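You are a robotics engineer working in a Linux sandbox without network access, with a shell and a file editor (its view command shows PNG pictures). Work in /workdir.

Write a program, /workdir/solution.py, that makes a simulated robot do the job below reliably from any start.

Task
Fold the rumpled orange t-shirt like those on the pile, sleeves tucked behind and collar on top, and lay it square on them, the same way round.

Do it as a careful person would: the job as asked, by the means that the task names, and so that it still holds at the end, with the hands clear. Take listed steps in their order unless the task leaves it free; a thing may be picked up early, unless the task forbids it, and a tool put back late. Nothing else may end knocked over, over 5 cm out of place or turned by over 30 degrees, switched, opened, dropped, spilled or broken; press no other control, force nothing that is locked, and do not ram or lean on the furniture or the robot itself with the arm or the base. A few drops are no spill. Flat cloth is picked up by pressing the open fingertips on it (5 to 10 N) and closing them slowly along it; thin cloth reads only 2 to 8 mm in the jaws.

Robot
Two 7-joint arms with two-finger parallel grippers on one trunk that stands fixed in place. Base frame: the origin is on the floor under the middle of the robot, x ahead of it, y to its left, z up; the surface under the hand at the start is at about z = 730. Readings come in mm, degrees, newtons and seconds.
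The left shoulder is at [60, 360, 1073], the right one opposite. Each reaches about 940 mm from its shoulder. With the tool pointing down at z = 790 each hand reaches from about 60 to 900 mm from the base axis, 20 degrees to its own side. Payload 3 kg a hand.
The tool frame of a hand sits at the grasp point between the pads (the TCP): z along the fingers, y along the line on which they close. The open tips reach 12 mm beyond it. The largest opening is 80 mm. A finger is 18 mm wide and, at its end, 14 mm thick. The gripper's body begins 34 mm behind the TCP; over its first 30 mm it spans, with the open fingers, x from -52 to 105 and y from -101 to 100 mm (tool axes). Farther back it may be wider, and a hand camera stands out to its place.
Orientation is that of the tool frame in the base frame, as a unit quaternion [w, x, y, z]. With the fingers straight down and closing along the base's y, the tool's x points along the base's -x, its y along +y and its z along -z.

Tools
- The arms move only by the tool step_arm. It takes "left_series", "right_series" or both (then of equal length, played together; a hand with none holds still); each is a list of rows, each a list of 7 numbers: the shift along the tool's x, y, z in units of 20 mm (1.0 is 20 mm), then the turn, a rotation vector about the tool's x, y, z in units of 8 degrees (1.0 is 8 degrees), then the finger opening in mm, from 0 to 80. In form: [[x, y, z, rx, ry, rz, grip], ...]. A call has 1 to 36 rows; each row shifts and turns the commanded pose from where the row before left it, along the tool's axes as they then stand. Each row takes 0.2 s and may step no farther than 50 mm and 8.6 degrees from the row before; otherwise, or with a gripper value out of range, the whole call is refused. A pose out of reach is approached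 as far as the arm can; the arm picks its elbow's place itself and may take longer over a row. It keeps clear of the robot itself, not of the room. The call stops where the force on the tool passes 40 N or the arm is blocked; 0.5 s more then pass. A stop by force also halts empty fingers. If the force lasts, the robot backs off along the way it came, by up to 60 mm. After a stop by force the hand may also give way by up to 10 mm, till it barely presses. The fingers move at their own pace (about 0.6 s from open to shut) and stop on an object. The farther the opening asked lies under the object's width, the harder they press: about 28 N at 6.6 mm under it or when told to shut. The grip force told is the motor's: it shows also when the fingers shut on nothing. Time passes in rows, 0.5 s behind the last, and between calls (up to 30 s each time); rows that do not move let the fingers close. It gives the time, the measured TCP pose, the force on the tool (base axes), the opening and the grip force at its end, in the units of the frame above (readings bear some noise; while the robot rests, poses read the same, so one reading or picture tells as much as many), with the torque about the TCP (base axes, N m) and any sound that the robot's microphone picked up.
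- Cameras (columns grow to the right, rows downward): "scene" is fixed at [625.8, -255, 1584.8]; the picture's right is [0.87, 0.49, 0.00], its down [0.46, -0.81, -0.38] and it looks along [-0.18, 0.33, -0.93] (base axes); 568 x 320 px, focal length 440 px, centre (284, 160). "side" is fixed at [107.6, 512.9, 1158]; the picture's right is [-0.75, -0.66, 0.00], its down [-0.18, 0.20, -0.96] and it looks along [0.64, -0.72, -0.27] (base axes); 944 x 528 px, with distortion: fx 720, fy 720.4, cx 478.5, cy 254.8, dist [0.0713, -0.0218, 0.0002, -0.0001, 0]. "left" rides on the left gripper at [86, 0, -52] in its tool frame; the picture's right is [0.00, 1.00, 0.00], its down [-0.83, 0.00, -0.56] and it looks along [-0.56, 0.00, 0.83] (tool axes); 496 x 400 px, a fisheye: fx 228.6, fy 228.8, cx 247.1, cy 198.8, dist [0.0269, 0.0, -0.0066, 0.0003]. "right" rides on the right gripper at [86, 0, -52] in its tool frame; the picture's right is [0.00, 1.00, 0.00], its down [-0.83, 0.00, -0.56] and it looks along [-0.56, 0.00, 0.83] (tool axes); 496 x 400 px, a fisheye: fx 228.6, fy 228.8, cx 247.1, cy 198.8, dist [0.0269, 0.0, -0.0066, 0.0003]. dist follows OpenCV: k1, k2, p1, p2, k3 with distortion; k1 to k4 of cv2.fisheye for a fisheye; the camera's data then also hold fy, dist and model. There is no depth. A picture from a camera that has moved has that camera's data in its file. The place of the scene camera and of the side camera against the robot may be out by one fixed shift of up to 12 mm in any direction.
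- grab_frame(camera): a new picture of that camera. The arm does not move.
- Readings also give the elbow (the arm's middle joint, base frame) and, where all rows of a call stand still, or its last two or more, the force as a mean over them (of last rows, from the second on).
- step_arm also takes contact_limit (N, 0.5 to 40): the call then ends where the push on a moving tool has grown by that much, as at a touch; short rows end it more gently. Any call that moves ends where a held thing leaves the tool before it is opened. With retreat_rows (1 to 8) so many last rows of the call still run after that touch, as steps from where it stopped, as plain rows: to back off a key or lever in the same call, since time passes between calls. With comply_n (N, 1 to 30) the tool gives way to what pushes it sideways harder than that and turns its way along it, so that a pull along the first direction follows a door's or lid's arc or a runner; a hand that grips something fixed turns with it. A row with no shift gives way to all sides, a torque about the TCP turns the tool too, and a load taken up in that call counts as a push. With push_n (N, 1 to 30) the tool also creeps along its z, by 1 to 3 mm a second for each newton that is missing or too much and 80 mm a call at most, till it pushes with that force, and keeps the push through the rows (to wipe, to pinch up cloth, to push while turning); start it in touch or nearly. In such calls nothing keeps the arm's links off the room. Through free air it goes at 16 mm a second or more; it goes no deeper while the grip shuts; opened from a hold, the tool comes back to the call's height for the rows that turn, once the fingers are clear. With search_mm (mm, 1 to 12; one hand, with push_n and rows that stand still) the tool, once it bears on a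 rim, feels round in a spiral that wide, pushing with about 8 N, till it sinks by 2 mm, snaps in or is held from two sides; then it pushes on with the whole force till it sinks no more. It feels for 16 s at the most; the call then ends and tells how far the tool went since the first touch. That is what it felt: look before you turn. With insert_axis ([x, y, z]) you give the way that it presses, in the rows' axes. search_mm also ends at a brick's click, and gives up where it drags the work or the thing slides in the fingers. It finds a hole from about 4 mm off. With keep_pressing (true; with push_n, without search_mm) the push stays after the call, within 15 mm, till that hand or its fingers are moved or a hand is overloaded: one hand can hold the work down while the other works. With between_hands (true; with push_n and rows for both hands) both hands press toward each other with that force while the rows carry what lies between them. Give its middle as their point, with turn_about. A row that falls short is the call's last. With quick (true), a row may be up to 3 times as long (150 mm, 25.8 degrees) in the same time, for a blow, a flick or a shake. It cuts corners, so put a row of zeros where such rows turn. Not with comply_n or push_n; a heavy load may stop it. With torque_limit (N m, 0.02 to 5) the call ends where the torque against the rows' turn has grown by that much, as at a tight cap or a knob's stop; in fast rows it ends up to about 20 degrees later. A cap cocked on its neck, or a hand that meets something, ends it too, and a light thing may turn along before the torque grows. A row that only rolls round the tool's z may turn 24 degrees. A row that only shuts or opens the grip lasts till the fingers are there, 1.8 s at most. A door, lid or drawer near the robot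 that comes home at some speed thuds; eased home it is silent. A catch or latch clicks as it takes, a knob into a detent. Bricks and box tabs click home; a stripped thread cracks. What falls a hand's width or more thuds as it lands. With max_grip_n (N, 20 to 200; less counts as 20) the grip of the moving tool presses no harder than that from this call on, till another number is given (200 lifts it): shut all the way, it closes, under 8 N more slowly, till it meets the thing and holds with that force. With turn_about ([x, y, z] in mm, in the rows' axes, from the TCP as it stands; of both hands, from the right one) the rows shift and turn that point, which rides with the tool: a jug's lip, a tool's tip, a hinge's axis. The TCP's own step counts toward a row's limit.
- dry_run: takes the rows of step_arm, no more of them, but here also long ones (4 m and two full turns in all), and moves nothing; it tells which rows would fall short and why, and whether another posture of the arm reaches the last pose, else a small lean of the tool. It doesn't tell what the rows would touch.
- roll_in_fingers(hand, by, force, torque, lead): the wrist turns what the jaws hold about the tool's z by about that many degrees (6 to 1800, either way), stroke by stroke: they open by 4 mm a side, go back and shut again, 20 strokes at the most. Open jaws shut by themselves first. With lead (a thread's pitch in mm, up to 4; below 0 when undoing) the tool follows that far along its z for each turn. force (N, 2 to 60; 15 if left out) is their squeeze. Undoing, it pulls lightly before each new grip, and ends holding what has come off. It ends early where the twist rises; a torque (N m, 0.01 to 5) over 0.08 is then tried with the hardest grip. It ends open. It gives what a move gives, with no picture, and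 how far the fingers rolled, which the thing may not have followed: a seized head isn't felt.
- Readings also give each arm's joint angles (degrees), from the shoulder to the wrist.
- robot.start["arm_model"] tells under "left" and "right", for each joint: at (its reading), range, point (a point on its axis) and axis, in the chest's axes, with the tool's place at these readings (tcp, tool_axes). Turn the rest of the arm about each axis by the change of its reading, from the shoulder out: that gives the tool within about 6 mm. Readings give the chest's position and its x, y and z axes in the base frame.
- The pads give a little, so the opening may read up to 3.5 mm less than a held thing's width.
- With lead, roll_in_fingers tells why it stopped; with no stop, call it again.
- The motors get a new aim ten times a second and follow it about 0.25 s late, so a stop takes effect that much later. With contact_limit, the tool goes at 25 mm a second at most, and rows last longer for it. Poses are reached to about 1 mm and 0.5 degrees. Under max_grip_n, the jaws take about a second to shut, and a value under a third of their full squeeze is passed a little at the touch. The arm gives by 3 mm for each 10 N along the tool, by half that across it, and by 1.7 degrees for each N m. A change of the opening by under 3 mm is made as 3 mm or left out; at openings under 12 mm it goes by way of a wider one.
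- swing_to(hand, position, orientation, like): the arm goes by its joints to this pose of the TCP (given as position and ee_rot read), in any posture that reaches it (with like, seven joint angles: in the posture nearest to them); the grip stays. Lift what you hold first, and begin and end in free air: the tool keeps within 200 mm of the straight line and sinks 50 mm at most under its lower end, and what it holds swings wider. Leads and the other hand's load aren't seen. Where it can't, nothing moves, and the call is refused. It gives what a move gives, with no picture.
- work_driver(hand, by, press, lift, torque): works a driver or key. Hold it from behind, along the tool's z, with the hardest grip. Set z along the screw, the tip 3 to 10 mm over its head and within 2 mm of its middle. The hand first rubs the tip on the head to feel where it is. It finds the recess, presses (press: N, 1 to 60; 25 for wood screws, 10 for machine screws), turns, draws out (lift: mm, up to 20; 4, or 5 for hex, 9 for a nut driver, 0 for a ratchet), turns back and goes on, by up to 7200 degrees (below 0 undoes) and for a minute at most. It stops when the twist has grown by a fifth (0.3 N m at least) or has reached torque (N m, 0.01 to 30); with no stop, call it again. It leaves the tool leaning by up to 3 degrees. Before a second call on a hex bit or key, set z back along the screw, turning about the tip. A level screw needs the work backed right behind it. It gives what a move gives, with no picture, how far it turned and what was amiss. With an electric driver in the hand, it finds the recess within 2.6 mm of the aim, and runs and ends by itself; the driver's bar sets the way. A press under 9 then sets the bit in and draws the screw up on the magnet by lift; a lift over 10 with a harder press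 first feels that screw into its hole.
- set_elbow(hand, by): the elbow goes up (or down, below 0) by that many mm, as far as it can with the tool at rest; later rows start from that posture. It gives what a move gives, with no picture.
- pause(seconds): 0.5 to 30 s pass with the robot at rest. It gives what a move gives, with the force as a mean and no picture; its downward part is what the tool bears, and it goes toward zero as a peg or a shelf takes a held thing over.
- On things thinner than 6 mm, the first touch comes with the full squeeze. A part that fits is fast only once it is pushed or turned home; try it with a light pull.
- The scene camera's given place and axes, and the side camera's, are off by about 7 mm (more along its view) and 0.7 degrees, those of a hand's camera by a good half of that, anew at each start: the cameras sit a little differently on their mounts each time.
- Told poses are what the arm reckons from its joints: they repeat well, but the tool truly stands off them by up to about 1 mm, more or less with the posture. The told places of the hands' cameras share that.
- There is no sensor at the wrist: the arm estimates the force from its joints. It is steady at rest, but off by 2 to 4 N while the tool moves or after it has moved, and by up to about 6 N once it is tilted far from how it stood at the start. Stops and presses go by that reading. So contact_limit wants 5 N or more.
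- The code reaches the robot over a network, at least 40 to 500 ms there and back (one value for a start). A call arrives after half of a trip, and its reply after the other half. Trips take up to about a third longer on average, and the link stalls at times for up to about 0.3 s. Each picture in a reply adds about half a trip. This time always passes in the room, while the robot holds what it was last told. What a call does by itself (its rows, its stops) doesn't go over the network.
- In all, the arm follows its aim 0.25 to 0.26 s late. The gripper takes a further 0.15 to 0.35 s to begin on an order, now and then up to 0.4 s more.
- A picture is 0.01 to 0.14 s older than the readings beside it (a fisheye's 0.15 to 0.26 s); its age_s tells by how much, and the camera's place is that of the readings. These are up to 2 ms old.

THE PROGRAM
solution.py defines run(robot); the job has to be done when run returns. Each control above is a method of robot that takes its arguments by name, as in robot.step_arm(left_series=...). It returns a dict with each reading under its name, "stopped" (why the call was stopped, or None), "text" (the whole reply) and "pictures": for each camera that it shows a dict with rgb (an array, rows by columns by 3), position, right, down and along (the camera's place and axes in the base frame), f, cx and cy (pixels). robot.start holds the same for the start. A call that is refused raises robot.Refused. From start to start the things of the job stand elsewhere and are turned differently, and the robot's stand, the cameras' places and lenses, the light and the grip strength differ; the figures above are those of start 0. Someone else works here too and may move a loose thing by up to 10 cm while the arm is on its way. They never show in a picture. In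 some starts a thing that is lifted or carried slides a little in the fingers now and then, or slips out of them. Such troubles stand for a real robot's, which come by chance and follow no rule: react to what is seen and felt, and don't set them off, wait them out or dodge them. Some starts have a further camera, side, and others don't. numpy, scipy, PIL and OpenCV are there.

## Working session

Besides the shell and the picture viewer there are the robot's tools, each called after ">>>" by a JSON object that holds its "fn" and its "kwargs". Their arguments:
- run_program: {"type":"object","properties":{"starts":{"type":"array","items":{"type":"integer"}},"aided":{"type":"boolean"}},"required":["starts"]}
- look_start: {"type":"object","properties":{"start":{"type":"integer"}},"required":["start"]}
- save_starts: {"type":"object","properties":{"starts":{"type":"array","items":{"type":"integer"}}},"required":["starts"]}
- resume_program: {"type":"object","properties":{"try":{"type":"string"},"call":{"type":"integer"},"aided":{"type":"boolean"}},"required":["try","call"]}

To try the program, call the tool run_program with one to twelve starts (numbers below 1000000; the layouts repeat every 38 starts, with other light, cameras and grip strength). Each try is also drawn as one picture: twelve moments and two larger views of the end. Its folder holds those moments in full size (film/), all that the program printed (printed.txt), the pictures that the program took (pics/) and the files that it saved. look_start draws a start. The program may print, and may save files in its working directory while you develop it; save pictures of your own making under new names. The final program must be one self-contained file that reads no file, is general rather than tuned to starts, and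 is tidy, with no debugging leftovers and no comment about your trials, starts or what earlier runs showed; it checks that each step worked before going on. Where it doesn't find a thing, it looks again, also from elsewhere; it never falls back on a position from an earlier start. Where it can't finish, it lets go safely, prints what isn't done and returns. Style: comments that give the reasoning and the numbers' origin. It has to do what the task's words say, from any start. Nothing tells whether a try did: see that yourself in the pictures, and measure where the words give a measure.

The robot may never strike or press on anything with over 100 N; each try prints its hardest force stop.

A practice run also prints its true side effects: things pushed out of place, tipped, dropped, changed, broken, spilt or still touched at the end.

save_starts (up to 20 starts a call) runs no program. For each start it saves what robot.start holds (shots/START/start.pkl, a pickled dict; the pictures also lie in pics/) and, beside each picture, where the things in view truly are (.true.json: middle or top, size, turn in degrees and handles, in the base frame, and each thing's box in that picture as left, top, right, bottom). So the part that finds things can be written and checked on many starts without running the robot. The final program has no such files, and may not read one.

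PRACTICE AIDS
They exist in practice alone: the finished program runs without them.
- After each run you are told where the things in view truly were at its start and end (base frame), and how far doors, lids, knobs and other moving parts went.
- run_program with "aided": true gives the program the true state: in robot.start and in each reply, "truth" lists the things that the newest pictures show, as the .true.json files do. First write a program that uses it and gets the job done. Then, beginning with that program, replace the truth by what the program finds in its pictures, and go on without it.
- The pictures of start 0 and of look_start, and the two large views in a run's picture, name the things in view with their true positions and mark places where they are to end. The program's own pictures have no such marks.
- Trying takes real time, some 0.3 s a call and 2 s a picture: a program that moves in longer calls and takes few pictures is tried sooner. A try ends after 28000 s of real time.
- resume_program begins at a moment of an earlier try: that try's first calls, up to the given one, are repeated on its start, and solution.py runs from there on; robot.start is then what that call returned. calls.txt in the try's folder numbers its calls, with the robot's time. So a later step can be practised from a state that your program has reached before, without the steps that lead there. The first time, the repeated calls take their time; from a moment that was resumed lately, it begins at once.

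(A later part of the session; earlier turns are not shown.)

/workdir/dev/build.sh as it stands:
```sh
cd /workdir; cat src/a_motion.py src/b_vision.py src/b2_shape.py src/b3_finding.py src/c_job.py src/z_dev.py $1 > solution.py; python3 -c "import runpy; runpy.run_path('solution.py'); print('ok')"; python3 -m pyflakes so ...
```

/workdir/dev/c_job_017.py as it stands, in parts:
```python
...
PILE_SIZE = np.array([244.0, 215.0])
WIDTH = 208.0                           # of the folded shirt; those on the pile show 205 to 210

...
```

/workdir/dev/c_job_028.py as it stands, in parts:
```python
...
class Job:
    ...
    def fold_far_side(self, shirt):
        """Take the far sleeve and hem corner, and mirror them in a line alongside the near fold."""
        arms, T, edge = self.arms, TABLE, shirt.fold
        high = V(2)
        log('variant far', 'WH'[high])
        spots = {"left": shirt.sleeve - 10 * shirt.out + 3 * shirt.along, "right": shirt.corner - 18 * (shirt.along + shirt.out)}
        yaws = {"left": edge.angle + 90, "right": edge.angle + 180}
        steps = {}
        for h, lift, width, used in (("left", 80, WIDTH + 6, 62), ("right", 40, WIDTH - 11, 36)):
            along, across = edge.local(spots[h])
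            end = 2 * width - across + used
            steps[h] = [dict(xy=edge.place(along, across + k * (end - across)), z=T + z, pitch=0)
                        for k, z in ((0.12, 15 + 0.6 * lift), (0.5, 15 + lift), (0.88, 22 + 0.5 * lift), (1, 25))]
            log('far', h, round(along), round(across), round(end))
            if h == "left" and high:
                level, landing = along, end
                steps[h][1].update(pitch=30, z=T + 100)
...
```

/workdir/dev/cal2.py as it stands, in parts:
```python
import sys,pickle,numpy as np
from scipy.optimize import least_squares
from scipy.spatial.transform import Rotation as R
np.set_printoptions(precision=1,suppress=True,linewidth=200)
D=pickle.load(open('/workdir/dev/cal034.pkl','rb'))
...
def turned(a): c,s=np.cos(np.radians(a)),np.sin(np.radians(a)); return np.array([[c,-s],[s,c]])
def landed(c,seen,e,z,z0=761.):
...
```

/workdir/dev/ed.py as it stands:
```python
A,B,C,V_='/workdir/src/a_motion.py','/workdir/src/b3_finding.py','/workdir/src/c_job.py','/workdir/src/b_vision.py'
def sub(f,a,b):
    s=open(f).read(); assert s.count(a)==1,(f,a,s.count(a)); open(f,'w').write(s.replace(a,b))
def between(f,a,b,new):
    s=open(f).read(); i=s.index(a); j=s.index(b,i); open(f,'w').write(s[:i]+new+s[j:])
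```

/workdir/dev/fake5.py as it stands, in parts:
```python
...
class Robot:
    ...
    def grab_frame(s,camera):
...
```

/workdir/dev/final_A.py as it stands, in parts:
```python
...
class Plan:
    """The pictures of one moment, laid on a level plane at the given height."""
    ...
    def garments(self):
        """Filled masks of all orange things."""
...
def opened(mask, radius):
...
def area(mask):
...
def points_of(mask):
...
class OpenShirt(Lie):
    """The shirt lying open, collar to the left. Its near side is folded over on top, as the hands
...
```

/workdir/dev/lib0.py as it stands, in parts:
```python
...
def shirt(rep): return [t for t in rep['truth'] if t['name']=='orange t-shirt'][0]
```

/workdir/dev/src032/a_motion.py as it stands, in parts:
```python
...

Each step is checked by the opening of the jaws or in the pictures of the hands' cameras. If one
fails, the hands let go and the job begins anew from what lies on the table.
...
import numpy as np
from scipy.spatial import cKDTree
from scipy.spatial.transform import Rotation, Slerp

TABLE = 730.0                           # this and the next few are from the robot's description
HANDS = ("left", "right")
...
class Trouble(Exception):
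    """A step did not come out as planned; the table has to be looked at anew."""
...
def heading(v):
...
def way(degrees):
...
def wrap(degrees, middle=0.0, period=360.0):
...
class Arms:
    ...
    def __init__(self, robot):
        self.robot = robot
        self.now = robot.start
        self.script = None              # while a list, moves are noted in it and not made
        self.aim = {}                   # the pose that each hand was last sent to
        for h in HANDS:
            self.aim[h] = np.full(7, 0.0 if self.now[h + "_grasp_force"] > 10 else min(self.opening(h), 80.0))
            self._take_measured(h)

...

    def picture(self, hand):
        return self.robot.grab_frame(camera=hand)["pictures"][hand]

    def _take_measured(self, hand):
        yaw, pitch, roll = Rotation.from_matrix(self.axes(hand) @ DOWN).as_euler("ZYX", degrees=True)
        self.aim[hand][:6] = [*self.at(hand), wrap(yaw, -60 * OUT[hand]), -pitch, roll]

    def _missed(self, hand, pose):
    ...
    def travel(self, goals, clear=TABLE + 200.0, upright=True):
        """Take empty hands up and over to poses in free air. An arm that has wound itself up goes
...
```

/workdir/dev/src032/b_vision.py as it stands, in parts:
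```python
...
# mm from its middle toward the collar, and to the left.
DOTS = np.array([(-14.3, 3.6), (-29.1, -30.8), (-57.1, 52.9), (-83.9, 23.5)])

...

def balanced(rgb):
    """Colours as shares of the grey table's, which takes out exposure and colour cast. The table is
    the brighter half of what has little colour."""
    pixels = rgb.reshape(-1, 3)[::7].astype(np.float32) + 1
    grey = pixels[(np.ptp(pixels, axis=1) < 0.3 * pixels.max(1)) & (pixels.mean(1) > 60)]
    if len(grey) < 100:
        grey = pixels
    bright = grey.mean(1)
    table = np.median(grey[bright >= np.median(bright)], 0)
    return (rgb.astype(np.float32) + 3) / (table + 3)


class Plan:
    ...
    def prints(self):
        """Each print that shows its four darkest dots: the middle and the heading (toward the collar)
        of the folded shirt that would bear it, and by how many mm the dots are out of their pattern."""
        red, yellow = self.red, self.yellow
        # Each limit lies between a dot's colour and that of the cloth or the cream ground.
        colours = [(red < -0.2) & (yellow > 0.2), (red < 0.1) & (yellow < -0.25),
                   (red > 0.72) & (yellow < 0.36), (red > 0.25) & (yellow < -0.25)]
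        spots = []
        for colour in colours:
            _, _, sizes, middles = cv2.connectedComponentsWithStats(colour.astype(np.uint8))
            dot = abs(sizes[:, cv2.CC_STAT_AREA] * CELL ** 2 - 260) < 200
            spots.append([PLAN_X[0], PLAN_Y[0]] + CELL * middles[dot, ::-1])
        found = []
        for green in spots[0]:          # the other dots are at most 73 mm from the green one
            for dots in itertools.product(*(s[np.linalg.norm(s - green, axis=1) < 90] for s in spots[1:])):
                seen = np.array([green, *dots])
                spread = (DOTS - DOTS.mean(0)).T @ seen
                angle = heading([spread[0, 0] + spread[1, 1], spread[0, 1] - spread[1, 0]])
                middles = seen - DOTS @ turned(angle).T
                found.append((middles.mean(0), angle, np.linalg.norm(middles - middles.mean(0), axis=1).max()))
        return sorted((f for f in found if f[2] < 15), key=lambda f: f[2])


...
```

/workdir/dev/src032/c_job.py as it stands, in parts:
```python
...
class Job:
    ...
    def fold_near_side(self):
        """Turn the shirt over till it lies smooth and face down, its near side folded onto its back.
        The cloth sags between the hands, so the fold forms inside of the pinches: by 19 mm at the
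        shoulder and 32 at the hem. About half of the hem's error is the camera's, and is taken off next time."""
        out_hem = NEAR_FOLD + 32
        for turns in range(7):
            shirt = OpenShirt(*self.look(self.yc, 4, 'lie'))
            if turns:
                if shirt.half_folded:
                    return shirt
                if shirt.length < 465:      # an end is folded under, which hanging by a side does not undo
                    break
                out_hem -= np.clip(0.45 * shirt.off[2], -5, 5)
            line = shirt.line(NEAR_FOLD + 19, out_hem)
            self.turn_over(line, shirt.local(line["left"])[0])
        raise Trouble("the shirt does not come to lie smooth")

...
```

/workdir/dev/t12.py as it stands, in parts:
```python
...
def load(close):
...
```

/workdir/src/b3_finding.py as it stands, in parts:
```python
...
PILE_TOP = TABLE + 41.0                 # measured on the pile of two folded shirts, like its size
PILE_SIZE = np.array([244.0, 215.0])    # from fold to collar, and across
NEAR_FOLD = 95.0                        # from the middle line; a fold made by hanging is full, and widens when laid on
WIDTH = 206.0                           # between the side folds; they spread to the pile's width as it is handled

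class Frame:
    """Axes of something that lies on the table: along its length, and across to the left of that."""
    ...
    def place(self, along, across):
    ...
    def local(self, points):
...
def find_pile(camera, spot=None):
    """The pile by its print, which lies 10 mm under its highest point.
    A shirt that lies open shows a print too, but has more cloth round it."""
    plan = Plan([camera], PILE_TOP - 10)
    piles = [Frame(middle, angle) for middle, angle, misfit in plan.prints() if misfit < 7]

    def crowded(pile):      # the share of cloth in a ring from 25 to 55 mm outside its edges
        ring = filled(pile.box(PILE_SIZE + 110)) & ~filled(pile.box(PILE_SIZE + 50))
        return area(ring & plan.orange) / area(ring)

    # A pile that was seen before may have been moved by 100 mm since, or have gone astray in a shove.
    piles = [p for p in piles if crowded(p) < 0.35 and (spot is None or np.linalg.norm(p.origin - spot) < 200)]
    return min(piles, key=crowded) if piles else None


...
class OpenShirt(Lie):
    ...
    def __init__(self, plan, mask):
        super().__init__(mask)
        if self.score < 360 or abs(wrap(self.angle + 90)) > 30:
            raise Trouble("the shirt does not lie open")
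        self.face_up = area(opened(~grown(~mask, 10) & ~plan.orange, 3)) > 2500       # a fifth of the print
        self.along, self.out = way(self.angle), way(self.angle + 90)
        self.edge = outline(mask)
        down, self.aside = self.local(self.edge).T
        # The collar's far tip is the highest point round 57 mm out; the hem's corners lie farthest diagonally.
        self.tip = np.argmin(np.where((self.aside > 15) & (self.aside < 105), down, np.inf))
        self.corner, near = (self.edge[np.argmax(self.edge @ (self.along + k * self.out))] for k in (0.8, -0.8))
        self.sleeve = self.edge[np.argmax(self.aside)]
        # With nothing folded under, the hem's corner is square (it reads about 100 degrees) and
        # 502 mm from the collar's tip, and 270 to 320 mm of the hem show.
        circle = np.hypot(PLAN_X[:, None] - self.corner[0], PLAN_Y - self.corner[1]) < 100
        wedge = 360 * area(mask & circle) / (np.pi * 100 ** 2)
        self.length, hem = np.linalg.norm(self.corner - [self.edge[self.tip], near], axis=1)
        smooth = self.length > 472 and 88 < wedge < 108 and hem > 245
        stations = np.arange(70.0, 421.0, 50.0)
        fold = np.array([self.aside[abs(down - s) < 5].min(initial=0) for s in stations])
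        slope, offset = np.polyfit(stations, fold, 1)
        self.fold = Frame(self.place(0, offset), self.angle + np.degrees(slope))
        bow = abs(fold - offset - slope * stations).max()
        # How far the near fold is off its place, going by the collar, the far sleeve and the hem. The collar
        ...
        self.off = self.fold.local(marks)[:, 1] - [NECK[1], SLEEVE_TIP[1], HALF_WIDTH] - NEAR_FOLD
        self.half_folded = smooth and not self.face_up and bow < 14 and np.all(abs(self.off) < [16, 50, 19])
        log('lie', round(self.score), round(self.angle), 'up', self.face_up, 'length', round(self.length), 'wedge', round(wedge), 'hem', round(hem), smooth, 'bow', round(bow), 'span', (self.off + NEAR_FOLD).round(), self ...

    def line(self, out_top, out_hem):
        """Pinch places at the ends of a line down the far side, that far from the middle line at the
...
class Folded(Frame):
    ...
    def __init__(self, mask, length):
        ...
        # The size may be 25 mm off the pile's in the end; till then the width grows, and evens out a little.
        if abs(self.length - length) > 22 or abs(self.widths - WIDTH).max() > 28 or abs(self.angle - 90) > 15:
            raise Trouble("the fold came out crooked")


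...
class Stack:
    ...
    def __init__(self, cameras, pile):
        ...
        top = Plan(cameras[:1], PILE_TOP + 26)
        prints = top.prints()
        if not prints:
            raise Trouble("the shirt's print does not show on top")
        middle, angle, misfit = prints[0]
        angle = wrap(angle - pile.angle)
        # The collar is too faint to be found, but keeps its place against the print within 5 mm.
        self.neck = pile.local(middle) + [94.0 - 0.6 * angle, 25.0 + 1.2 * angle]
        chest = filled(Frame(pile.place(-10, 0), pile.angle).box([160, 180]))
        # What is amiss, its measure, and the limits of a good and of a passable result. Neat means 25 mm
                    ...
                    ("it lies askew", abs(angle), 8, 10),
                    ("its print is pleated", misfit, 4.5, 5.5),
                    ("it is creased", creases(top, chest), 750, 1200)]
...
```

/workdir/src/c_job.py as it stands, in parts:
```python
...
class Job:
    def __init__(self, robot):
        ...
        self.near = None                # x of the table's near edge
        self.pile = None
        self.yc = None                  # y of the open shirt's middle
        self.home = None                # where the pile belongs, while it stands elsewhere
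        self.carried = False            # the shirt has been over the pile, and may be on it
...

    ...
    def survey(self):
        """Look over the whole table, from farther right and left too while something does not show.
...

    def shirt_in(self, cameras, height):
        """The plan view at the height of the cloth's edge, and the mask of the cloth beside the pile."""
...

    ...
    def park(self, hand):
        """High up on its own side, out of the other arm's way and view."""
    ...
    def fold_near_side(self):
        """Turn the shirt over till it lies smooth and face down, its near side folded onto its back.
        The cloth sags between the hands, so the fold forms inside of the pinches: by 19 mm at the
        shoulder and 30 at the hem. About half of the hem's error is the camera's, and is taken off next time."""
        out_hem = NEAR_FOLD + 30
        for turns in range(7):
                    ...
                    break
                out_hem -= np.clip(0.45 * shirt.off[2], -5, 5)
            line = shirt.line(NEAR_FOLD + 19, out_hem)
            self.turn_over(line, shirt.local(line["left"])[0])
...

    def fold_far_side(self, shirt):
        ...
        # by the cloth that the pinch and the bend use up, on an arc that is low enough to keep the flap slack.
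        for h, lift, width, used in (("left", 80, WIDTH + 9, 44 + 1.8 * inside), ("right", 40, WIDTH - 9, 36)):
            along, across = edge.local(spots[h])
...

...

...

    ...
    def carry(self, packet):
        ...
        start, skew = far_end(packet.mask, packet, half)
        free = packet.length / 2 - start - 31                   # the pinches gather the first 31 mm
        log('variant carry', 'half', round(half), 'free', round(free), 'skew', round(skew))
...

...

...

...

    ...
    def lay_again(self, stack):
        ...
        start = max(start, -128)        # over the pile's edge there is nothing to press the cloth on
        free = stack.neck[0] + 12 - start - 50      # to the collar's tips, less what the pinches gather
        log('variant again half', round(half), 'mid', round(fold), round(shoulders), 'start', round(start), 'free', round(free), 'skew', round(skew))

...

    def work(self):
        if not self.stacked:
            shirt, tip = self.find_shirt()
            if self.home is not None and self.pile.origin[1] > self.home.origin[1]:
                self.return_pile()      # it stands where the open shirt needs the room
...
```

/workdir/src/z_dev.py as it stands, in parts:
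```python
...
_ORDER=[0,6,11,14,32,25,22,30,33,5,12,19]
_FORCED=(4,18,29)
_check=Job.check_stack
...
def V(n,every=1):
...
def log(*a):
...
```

```bash
cd /workdir; cat > dev/cal4.py <<'EOF'
exec(open('/workdir/dev/cal2.py').read().split('names=')[0])
import glob,re,os,importlib.util
spec=importlib.util.spec_from_file_location('S','/workdir/dev/final_A.py'); S=importlib.util.module_from_spec(spec); spec.loader.exec_module(S)
M,E=pickle.load(open('/workdir/dev/calref.pkl','rb'))
SIG=np.array([2.5,2.5,5,.3,.3,.3])
def fit(rows,tags,Z):
    rows=[r for r in rows if r[0] in tags]
    def res(x):
        L=np.array([landed(c,sn,x[:6] if h=='left' else x[6:],Z) for t,h,c,sn in rows])
        return np.concatenate([x[:6]/SIG,x[6:]/SIG,(L-L.mean(0)).ravel()/0.7])
    s=least_squares(res,np.zeros(12)); return s.x,np.abs(s.fun[12:]).max()*.7
# tips of the collar (left camera) and hem corner (right camera) of the flat shirt, with the truth
if not os.path.exists('/workdir/dev/calshirt2.pkl'):
    SH={}
    for d in sorted(glob.glob('/workdir/runs/033_start*')):
        n=int(d.split('start')[1]); SH[n]=[]; pics=[]; pic=None
        for l in open(d+'/log.txt'):
            if ' pic ' in l and 'corners' in l: pic=l
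            if l.startswith('lie'): pics.append(pic)
        fs=sorted(glob.glob(d+'/d*_lie.pkl'))
        for f,pic in list(zip(fs,pics))[1:3]:
            g=lambda k:np.array(eval(re.search(r'\b'+k+r'=(\S+)',pic).group(1)),float)
            cs=pickle.load(open(f,'rb')); plan=S.Plan(cs,734.); m=max((m for m in plan.garments()),key=lambda m:S.points_of(m)[:,1].max()+S.area(m)/300)
            sh=S.OpenShirt(plan,S.opened(m,5)); C=g('corners')[:,:2]
            strip=lambda c:{k:v for k,v in c.items() if k!='rgb'}
            SH[n].append((strip(cs[0]),sh.edge[sh.tip],g('neck')[:2],strip(cs[1]),sh.corner,C[np.argmin(np.linalg.norm(C-sh.corner,axis=1))],sh.sleeve,C[np.argmin(np.linalg.norm(C-sh.sleeve,axis=1))]))
    pickle.dump(SH,open('/workdir/dev/calshirt2.pkl','wb'))
SH=pickle.load(open('/workdir/dev/calshirt2.pkl','rb'))
def judge(name,get,show=False):
    pe=[];dis=[]
    for n in D:
        x=get(n); rows,o,a=D[n]; t,h,c,sn=[r for r in rows if r[0]=='E'][0]
        pe.append((landed(c,sn,x[6:],M[:,2])-o-M[:,:2]@turned(a).T).mean(0))
        dis.append(np.mean([np.r_[landed(l,tip[None],x[:6],734.,734.)[0]-neck,landed(l,sl[None],x[:6],734.,734.)[0]-tsl,landed(r,co[None],x[6:],734.,734.)[0]-tc] for l,tip,neck,r,co,tc,sl,tsl in SH[n]],0))
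    pe,dis=np.array(pe),np.array(dis)
    print(f'{name:22s} pile mean',pe.mean(0),'sd',pe.std(0),'| tip,sleeve,corner median',np.median(dis,0),'sd',dis.std(0))
    if show: print(np.column_stack([list(D),dis]))
judge('none',lambda n:np.zeros(12),1); judge('ref',lambda n:E[n][:12],1)
for tags in ('B C D A2 F H2 I K J','B C D H2 I','B C D A2 H2 I','B C D F H2 I','B C D A2 I','B C D A2 I K','B C D A2 K','B D A2 I','B C D A2 H2','A2 E C I K'):
    judge(tags,lambda n:fit(D[n][0],tags.split(),M[:,2])[0])
print('     worst',np.array([fit(D[n][0],'B C D A2 H2 I K'.split(),M[:,2])[1] for n in D]))
EOF
python3 dev/cal4.py
```

```text
none                   pile mean [ 2.1 -2. ] sd [2.8 4.9] | tip,sleeve,corner median [ 46.7  10.7   2.  -11.   -1.7  -0.5] sd [3.1 5.1 3.9 5.2 3.3 4.7]
[[101.   44.    5.5  -5.5 -10.5  -1.5  -6. ]
 [105.   46.5  10.5   3.5 -11.5  -2.5   4. ]
 [108.   47.5  10.5  -2.  -10.   -4.5   7. ]
 [ 79.   42.   11.   -3.  -13.5   5.5  -1. ]
 [ 80.   48.    7.    6.  -19.    2.5  -3.5]
 [ 85.   46.    6.5   1.5 -13.   -6.    5.5]
 [ 88.   49.   10.   -0.  -14.   -2.    0. ]
 [ 90.   51.   23.    6.    2.    0.5  -7.5]
 [ 92.   45.5  13.5   3.   -5.5  -1.5   1. ]
 [ 94.   47.   15.    8.5 -14.   -6.    5. ]
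 [ 95.   46.   20.5  -0.5  -5.   -4.5  -4.5]
 [ 96.   54.5  13.    2.5  -9.   -1.5  -4. ]]
ref                    pile mean [-0.3  0.2] sd [1.2 1.3] | tip,sleeve,corner median [ 49.8   9.7   3.5 -10.8  -4.4   2.7] sd [1.9 3.  4.8 3.9 2.  1.1]
[[101.   48.2  10.2   0.4  -5.3  -5.1   1.7]
 [105.   48.8  14.    5.   -7.3  -5.5   2.4]
 [108.   50.1   9.1   0.5  -9.6  -4.5   4.4]
 [ 79.   50.8  11.1   8.2 -12.3  -4.1   2.8]
 [ 80.   49.    6.8   7.2 -17.3  -5.8   2.4]
 [ 85.   49.9  11.7   5.6  -7.   -3.9   2.8]
 [ 88.   49.8   3.5  -4.1 -14.8  -8.4   5.6]
 [ 90.   46.9   8.5  -1.7  -8.8  -1.6   1.4]
 [ 92.   46.    6.5   2.1 -10.6  -2.2   1.8]
 [ 94.   51.5  10.7  13.3 -18.8  -4.2   3.3]
 [ 95.   52.5  13.9   5.6 -11.7  -7.1   3.6]
 [ 96.   51.6   6.5  -2.3 -10.9  -1.8   2.7]]
B C D A2 F H2 I K J    pile mean [-0.3  0.3] sd [1.4 1.3] | tip,sleeve,corner median [ 49.2   9.6   3.4 -10.4  -4.1   3.1] sd [1.7 3.  4.8 3.9 1.9 1.8]
B C D H2 I             pile mean [-0.2  0.2] sd [1.3 1.3] | tip,sleeve,corner median [50.  10.2  4.3 -9.6 -3.6  2.6] sd [2.  2.  3.8 4.  2.  1.8]
B C D A2 H2 I          pile mean [-0.2  0.3] sd [1.3 1.3] | tip,sleeve,corner median [50.1 10.2  4.4 -9.7 -3.3  2.4] sd [2.1 2.  3.8 4.  2.  1.9]
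B C D F H2 I           pile mean [-0.3  0.3] sd [1.4 1.3] | tip,sleeve,corner median [50.  10.2  4.3 -9.6 -3.8  2.7] sd [2.1 2.  3.8 3.9 1.9 1.9]
B C D A2 I             pile mean [-0.2  0.3] sd [1.3 1.3] | tip,sleeve,corner median [ 50.5   8.9   5.7 -11.2  -4.1   2.4] sd [2.7 2.6 3.5 3.4 1.8 1.5]
B C D A2 I K           pile mean [-0.2  0.3] sd [1.3 1.3] | tip,sleeve,corner median [ 49.4  10.    2.3 -11.3  -3.3   2.3] sd [2.2 3.2 5.7 3.9 1.9 1.9]
B C D A2 K             pile mean [-0.2  0.3] sd [1.3 1.3] | tip,sleeve,corner median [50.5 11.4  4.  -9.1 -4.   2.2] sd [2.1 3.5 3.5 3.5 1.8 1.6]
B D A2 I               pile mean [-0.3  0.3] sd [1.3 1.3] | tip,sleeve,corner median [ 50.6   8.9   5.6 -11.2  -4.1   2.2] sd [2.7 2.5 3.5 3.3 1.8 1.7]
B C D A2 H2            pile mean [-0.2  0.3] sd [1.3 1.3] | tip,sleeve,corner median [50.6 11.5  6.3 -9.6 -4.   2.2] sd [2.2 2.4 3.2 3.5 1.8 1.4]
A2 E C I K             pile mean [-0.3  0.3] sd [0.8 1. ] | tip,sleeve,corner median [ 49.4  10.3   2.3 -11.3  -4.    2.4] sd [2.1 3.3 5.7 3.9 1.4 2. ]
     worst [1.1 0.4 1.5 1.6 1.  0.8 1.9 2.1 1.1 0.4 0.6 1.8]
```

```bash
cd /workdir; PYTHONPATH=dev python3 - <<'EOF'
from ed import *
# --- arms: settle, and corrected cameras
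sub(A,"from scipy.spatial import cKDTree\n","from scipy.optimize import least_squares\nfrom scipy.spatial import cKDTree\n")
sub(A,"""        self.aim = {}                   # the pose that each hand was last sent to
""","""        self.aim = {}                   # the pose that each hand was last sent to
        self.mounts = dict.fromkeys(HANDS, np.zeros(6))     # how each hand's camera sits off its told place
        self.rested = None              # the reading after which the arms were last left to settle
""")
sub(A,"""    def picture(self, hand):
        return self.robot.grab_frame(camera=hand)["pictures"][hand]
""","""    def picture(self, hand):
        \"\"\"A picture is up to 0.26 s older than the pose told with it, so after a move the arms settle first.\"\"\"
        if self.rested is not self.now:
            self.robot.pause(seconds=0.5)
            self.rested = self.now
        return remounted(self.robot.grab_frame(camera=hand)["pictures"][hand], self.mounts[hand])
""")
sub(A,"""Each step is checked by the opening""","""Before all that, the hands' cameras are aligned on the print of the pile's top shirt.
Each step is checked by the opening""")
# --- vision
sub(V_,"DOTS = np.array([(-14.3, 3.6), (-29.1, -30.8), (-57.1, 52.9), (-83.9, 23.5)])",
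"""DOTS = np.array([(-14.3, 5.1), (-29.1, -29.3), (-57.1, 54.4), (-83.9, 25.0)])
DOT_HEIGHTS = TABLE + np.array([34.7, 37.1, 39.9, 36.3])
# How far a hand's camera may sit off its told place, by the robot's description: mm along
# the picture's right, its down and its view, and degrees about those.
MOUNT_PLAY = np.array([2.5, 2.5, 5.0, 0.3, 0.3, 0.3])""")
sub(V_,"""def balanced(rgb):""",'''def camera_axes(camera):
    return np.array([camera["right"], camera["down"], camera["along"]])


def remounted(camera, error):
    """The camera shifted and turned in its own axes."""
    axes = camera_axes(camera)
    right, down, along = Rotation.from_rotvec(error[3:], degrees=True).as_matrix().T @ axes
    return dict(camera, position=camera["position"] + error[:3] @ axes, right=right, down=down, along=along)


def mount_errors(sightings):
    """The errors of the mounts with which all views put the pile's dots in the same places, and the mm by
    which they then still differ. A sighting is a hand, its camera, and the dots as it seemed to see them."""
    def landed(camera, dots, error):
        true = remounted(camera, error)
        rays = (dots - camera["position"]) @ camera_axes(camera).T @ camera_axes(true)
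        return true["position"][:2] + rays[:, :2] * ((DOT_HEIGHTS - true["position"][2]) / rays[:, 2])[:, None]

    def errors(shares):
        return dict(zip(HANDS, shares.reshape(2, 6) * MOUNT_PLAY))

    def scatter(shares):
        places = np.array([landed(camera, dots, errors(shares)[hand]) for hand, camera, dots in sightings])
        return (places - places.mean(0)).ravel()

    # A dot's middle is found to about 0.7 mm; what the views leave open stays as it was told.
    shares = least_squares(lambda s: np.append(s, scatter(s) / 0.7), np.zeros(12)).x
    return errors(shares), abs(scatter(shares)).max()


def balanced(rgb):''')
sub(V_,"""        of the folded shirt that would bear it, and by how many mm the dots are out of their pattern.\"\"\"""",
"""        of the folded shirt that would bear it, by how many mm the dots are out of their pattern, and the dots.\"\"\"""")
sub(V_,"""                found.append((middles.mean(0), angle, np.linalg.norm(middles - middles.mean(0), axis=1).max()))
""","""                misfit = np.linalg.norm(middles - middles.mean(0), axis=1).max()
                found.append((middles.mean(0), angle, misfit, seen))
""")
# --- finding
sub(B,"""    \"\"\"The pile by its print, which lies 10 mm under its highest point.
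    A shirt that lies open shows a print too, but has more cloth round it.\"\"\"
    plan = Plan([camera], PILE_TOP - 10)
    piles = [Frame(middle, angle) for middle, angle, misfit in plan.prints() if misfit < 7]""",
"""    \"\"\"The pile by its print. A shirt that lies open shows a print too, but has more cloth round it.\"\"\"
    plan = Plan([camera], DOT_HEIGHTS.mean())
    piles = [Frame(middle, angle) for middle, angle, misfit, _ in plan.prints() if misfit < 7]""")
sub(B,"""        prints = top.prints()
        if not prints:
            raise Trouble("the shirt's print does not show on top")
        middle, angle, misfit = prints[0]
        angle = wrap(angle - pile.angle)
        # The collar is too faint to be found, but keeps its place against the print within 5 mm.
        self.neck = pile.local(middle) + [94.0 - 0.6 * angle, 25.0 + 1.2 * angle]
""","""        # A pleat may hide a dot; the shirt is then taken to lie where it was put.
        self.neck, angle, misfit = np.array([110.0, 0.0]), 0.0, np.inf
        for middle, facing, misfit, _ in top.prints()[:1]:
            angle = wrap(facing - pile.angle)
            # The collar is too faint to be found, but keeps its place against the print within 5 mm.
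            self.neck = pile.local(middle) + [94.0 - 0.6 * angle, 26.0 + 1.2 * angle]
""")
sub(B,'("its print is pleated", misfit','("its print is pleated or hidden", misfit')
sub(B,"NEAR_FOLD = 95.0 ","NEAR_FOLD = 93.0 ")
sub(B,"WIDTH = 206.0 ","WIDTH = 208.0 ")
sub(B,"< [16, 50, 19]","< [13, 50, 15]")
sub(B,"abs(self.widths - WIDTH).max() > 28","abs(self.widths - WIDTH).max() > 26")
# --- job
sub(C,"WIDTH + 9, 44","WIDTH + 11, 44"); sub(C,"WIDTH - 9, 36","WIDTH - 11, 36")
sub(C,"out_hem = NEAR_FOLD + 30","out_hem = NEAR_FOLD + 32")
sub(C,"shirt.line(NEAR_FOLD + 19, out_hem)","shirt.line(NEAR_FOLD + 17, out_hem)")
sub(C,"""by 19 mm at the
        shoulder and 30 at the hem. About half of the hem's error is the camera's, and is taken off next time.""",
"""by 17 mm at the
        shoulder and 32 at the hem. Part of the hem's error repeats itself, and is taken off next time.""")
sub(C,"np.clip(0.45 * shirt.off[2], -5, 5)","np.clip(0.25 * shirt.off[2], -4, 4)")
sub(C,"start - 31                   # the pinches gather the first 31 mm","start - 37                   # the pinches gather the first 37 mm")
sub(C,"start - 50 ","start - 48 ")
sub(C,"""        self.pile = None
        self.yc""","""        self.pile = None
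        self.aligned = False            # the cameras' mounts have been measured
        self.yc""")
sub(C,"""    def shirt_in(self, cameras, height):""",'''    def sighting(self, hand, spot, yaw, pitch, z):
        """What one view shows of the pile's dots, as a list of one or none."""
        with contextlib.suppress(Trouble):
            self.arms.travel({hand: dict(xy=spot, z=TABLE + z, yaw=yaw, pitch=pitch, roll=0, grip=80)})
        camera = self.arms.picture(hand)
        height = DOT_HEIGHTS.mean()
        return [(hand, camera, np.column_stack([dots, [height] * 4]))
                for middle, _, misfit, dots in Plan([camera], height).prints()
                if misfit < 7 and np.linalg.norm(middle - self.pile.origin) < 40][:1]

    def align_cameras(self):
        """The mounts' errors put things up to 11 mm off, of the 25 that neatness allows. Such an error
        turns with the hand, so the right camera looks at the pile's dots from three sides. Then both look
        at them from as far as they will look at the shirt."""
        for _ in range(2):
            self.survey()
            dots, sightings = self.pile.place(*DOTS.mean(0)), []
            self.park("left")
            for yaw, ahead, pitch, z in ((120, 20, -20, 340), (30, 20, -20, 340), (-60, 20, -20, 340), (-60, 200, -5, 400)):
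                spot = np.clip(dots - ahead * way(yaw), [380, -620], [800, -30])        # within the right hand's reach
                sightings += self.sighting("right", spot, yaw, pitch, z)
            self.park("right")
            spot = np.clip(dots + [0, 200], [420, -130], [620, 0])                      # and within the left one's
            for aside in (0, 25):
                sightings += self.sighting("left", spot, heading(dots - spot) + aside, -5, 400)
            if len(sightings) > 3:
                mounts, scatter = mount_errors(sightings)
                log('mounts', [s[0][0] for s in sightings], {h: m.round(2).tolist() for h, m in mounts.items()}, round(scatter, 1))
                if scatter < 3:         # more, and the pile was moved between the views
                    self.arms.mounts = mounts
                    break
        self.aligned = True

    def shirt_in(self, cameras, height):''')
sub(C,"""    def work(self):
        if not self.stacked:""","""    def work(self):
        if not self.aligned:
            self.align_cameras()
        if not self.stacked:""")
s=open('/workdir/src/z_dev.py').read()
i=s.index('_FORCED=('); j=s.index('def V(n')
open('/workdir/src/z_dev.py','w').write(s[:i]+s[j:])
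EOF
sh dev/build.sh; grep -n "dbg(\|snap(" src/*.py | grep -v z_dev | cut -c1-140; grep -n "self.cameras\|self.colour" src/*.py | grep -v z_dev
```

```text
ok
src/c_job.py:143:        dbg(tag, plan, masks=[mask])
src/c_job.py:305:        dbg('tail', plan, [rim[np.argmax(distances)]], masks=[shirt])
src/c_job.py:327:        dbg('diag', plan, [lie.place(52, 120)], polys=[CUT @ turned(lie.angle).T + lie.origin])
src/c_job.py:455:                dbg('hem', plan, [strip.place(end, 0)], masks=[mask])
src/c_job.py:535:        dbg('end', Plan(cameras[:1], TABLE + 62), polys=[self.pile.box()])
src/c_job.py:536:        dbg('side', Plan(cameras[1:], TABLE + 56), polys=[self.pile.box()])
src/b_vision.py:83:        self.cameras = cameras  # DEV
src/b_vision.py:99:        self.colour = colour  # DEV
```

```bash
cd /workdir; ls; ls dev; wc -l src/*.py; cat dev/build.sh; cat dev/final.py
```

```text
__pycache__
dev
pics
runs
shots
solution.py
src
start0
view
a_motion_014.py
a_motion_015.py
a_motion_017.py
b3_028.py
b3_finding_018.py
b3_finding_019.py
b3_finding_026.py
banana.py
banana2.py
basket.py
brief.sh
build.sh
c_job_010.py
c_job_014.py
c_job_015.py
c_job_016.py
c_job_017.py
c_job_018.py
c_job_019.py
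c_job_021.py
c_job_022.py
c_job_023.py
c_job_026.py
c_job_027.py
c_job_028.py
c_job_029.py
c_job_030.py
cal034.pkl
cal1.py
cal2.py
cal3.py
cal4.py
calref.pkl
calshirt.pkl
calshirt2.pkl
cam.py
crop.py
ed.py
endcal.py
endcal2.py
endcal3.py
ends.py
exp_cal.py
fails.sh
fake.py
fake2.py
fake3.py
fake4.py
fake5.py
fake_script.py
final.py
final_A.py
first.py
hang.py
hangs.py
hemp.py
kin.py
layouts.pkl
layouts.py
lib0.py
mid.py
mont.py
neck.py
pilepics.py
reg.py
ridge.py
routes.py
score.py
sh.py
sheet.py
show.py
sides.py
sizes.py
sol_008.py
sol_018.py
solution_028.py
solution_dev.py
src031
src032
stacks.py
stages.py
stick.py
summ.py
t032.txt
t1.py
t10.py
t11.py
t12.py
t13.py
t14.py
t15.py
t16.py
t2.py
t3.py
t4.py
t5.py
t6.py
t7.py
t8.py
t9.py
tails.py
trace.py
v1.py
v2.py
v3.py
v4.py
x_push.py
x_push2.py
x_rehearse.py
zoom.py
  312 src/a_motion.py
   82 src/b2_shape.py
  198 src/b3_finding.py
  184 src/b_vision.py
  721 src/c_job.py
   54 src/z_dev.py
 1551 total
cd /workdir; cat src/a_motion.py src/b_vision.py src/b2_shape.py src/b3_finding.py src/c_job.py src/z_dev.py $1 > solution.py; python3 -c "import runpy; runpy.run_path('solution.py'); print('ok')"; python3 -m pyflakes solution.py 2>/dev/null | head
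"build the final solution.py: the sources without the development lines"
import re
s=''.join(open(f'/workdir/src/{n}.py').read() for n in ('a_motion','b_vision','b2_shape','b3_finding','c_job'))
s=re.sub(r"(?m)^ *(log|dbg|snap)\(.*\n",'',s)
s=s.replace('''    def look(self, y, height, tag='look'):
        plan, mask = self.shirt_in(self.overview(max(self.xn + 125, 440), y), height)
        return plan, mask
''','''    def look(self, y, height):
        return self.shirt_in(self.overview(max(self.xn + 125, 440), y), height)
''')
s=re.sub(r"(?m)^.*# DEV\n",'',s)
s=re.sub(r", '(again|lie|packet|strip)'\)",')',s)
s=s.replace('''            plan, shirt = self.shirt_in([arms.picture("right")], 4)''','''            _, shirt = self.shirt_in([arms.picture("right")], 4)''')
s=s.replace('''        plan, shirt = self.shirt_in([arms.picture("left")], 6)
        lie = Lie(shirt)
        return lie
''','''        return Lie(self.shirt_in([arms.picture("left")], 6)[1])
''')
s=s.replace('plan, mask = self.shirt_in([arms.picture(h) for h in HANDS], 6)','_, mask = self.shirt_in([arms.picture(h) for h in HANDS], 6)')
s=s.replace('hand, lack, (first, last), after = self.stroke','hand, _, (first, last), after = self.stroke')
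open('/workdir/solution.py','w').write(s)
```

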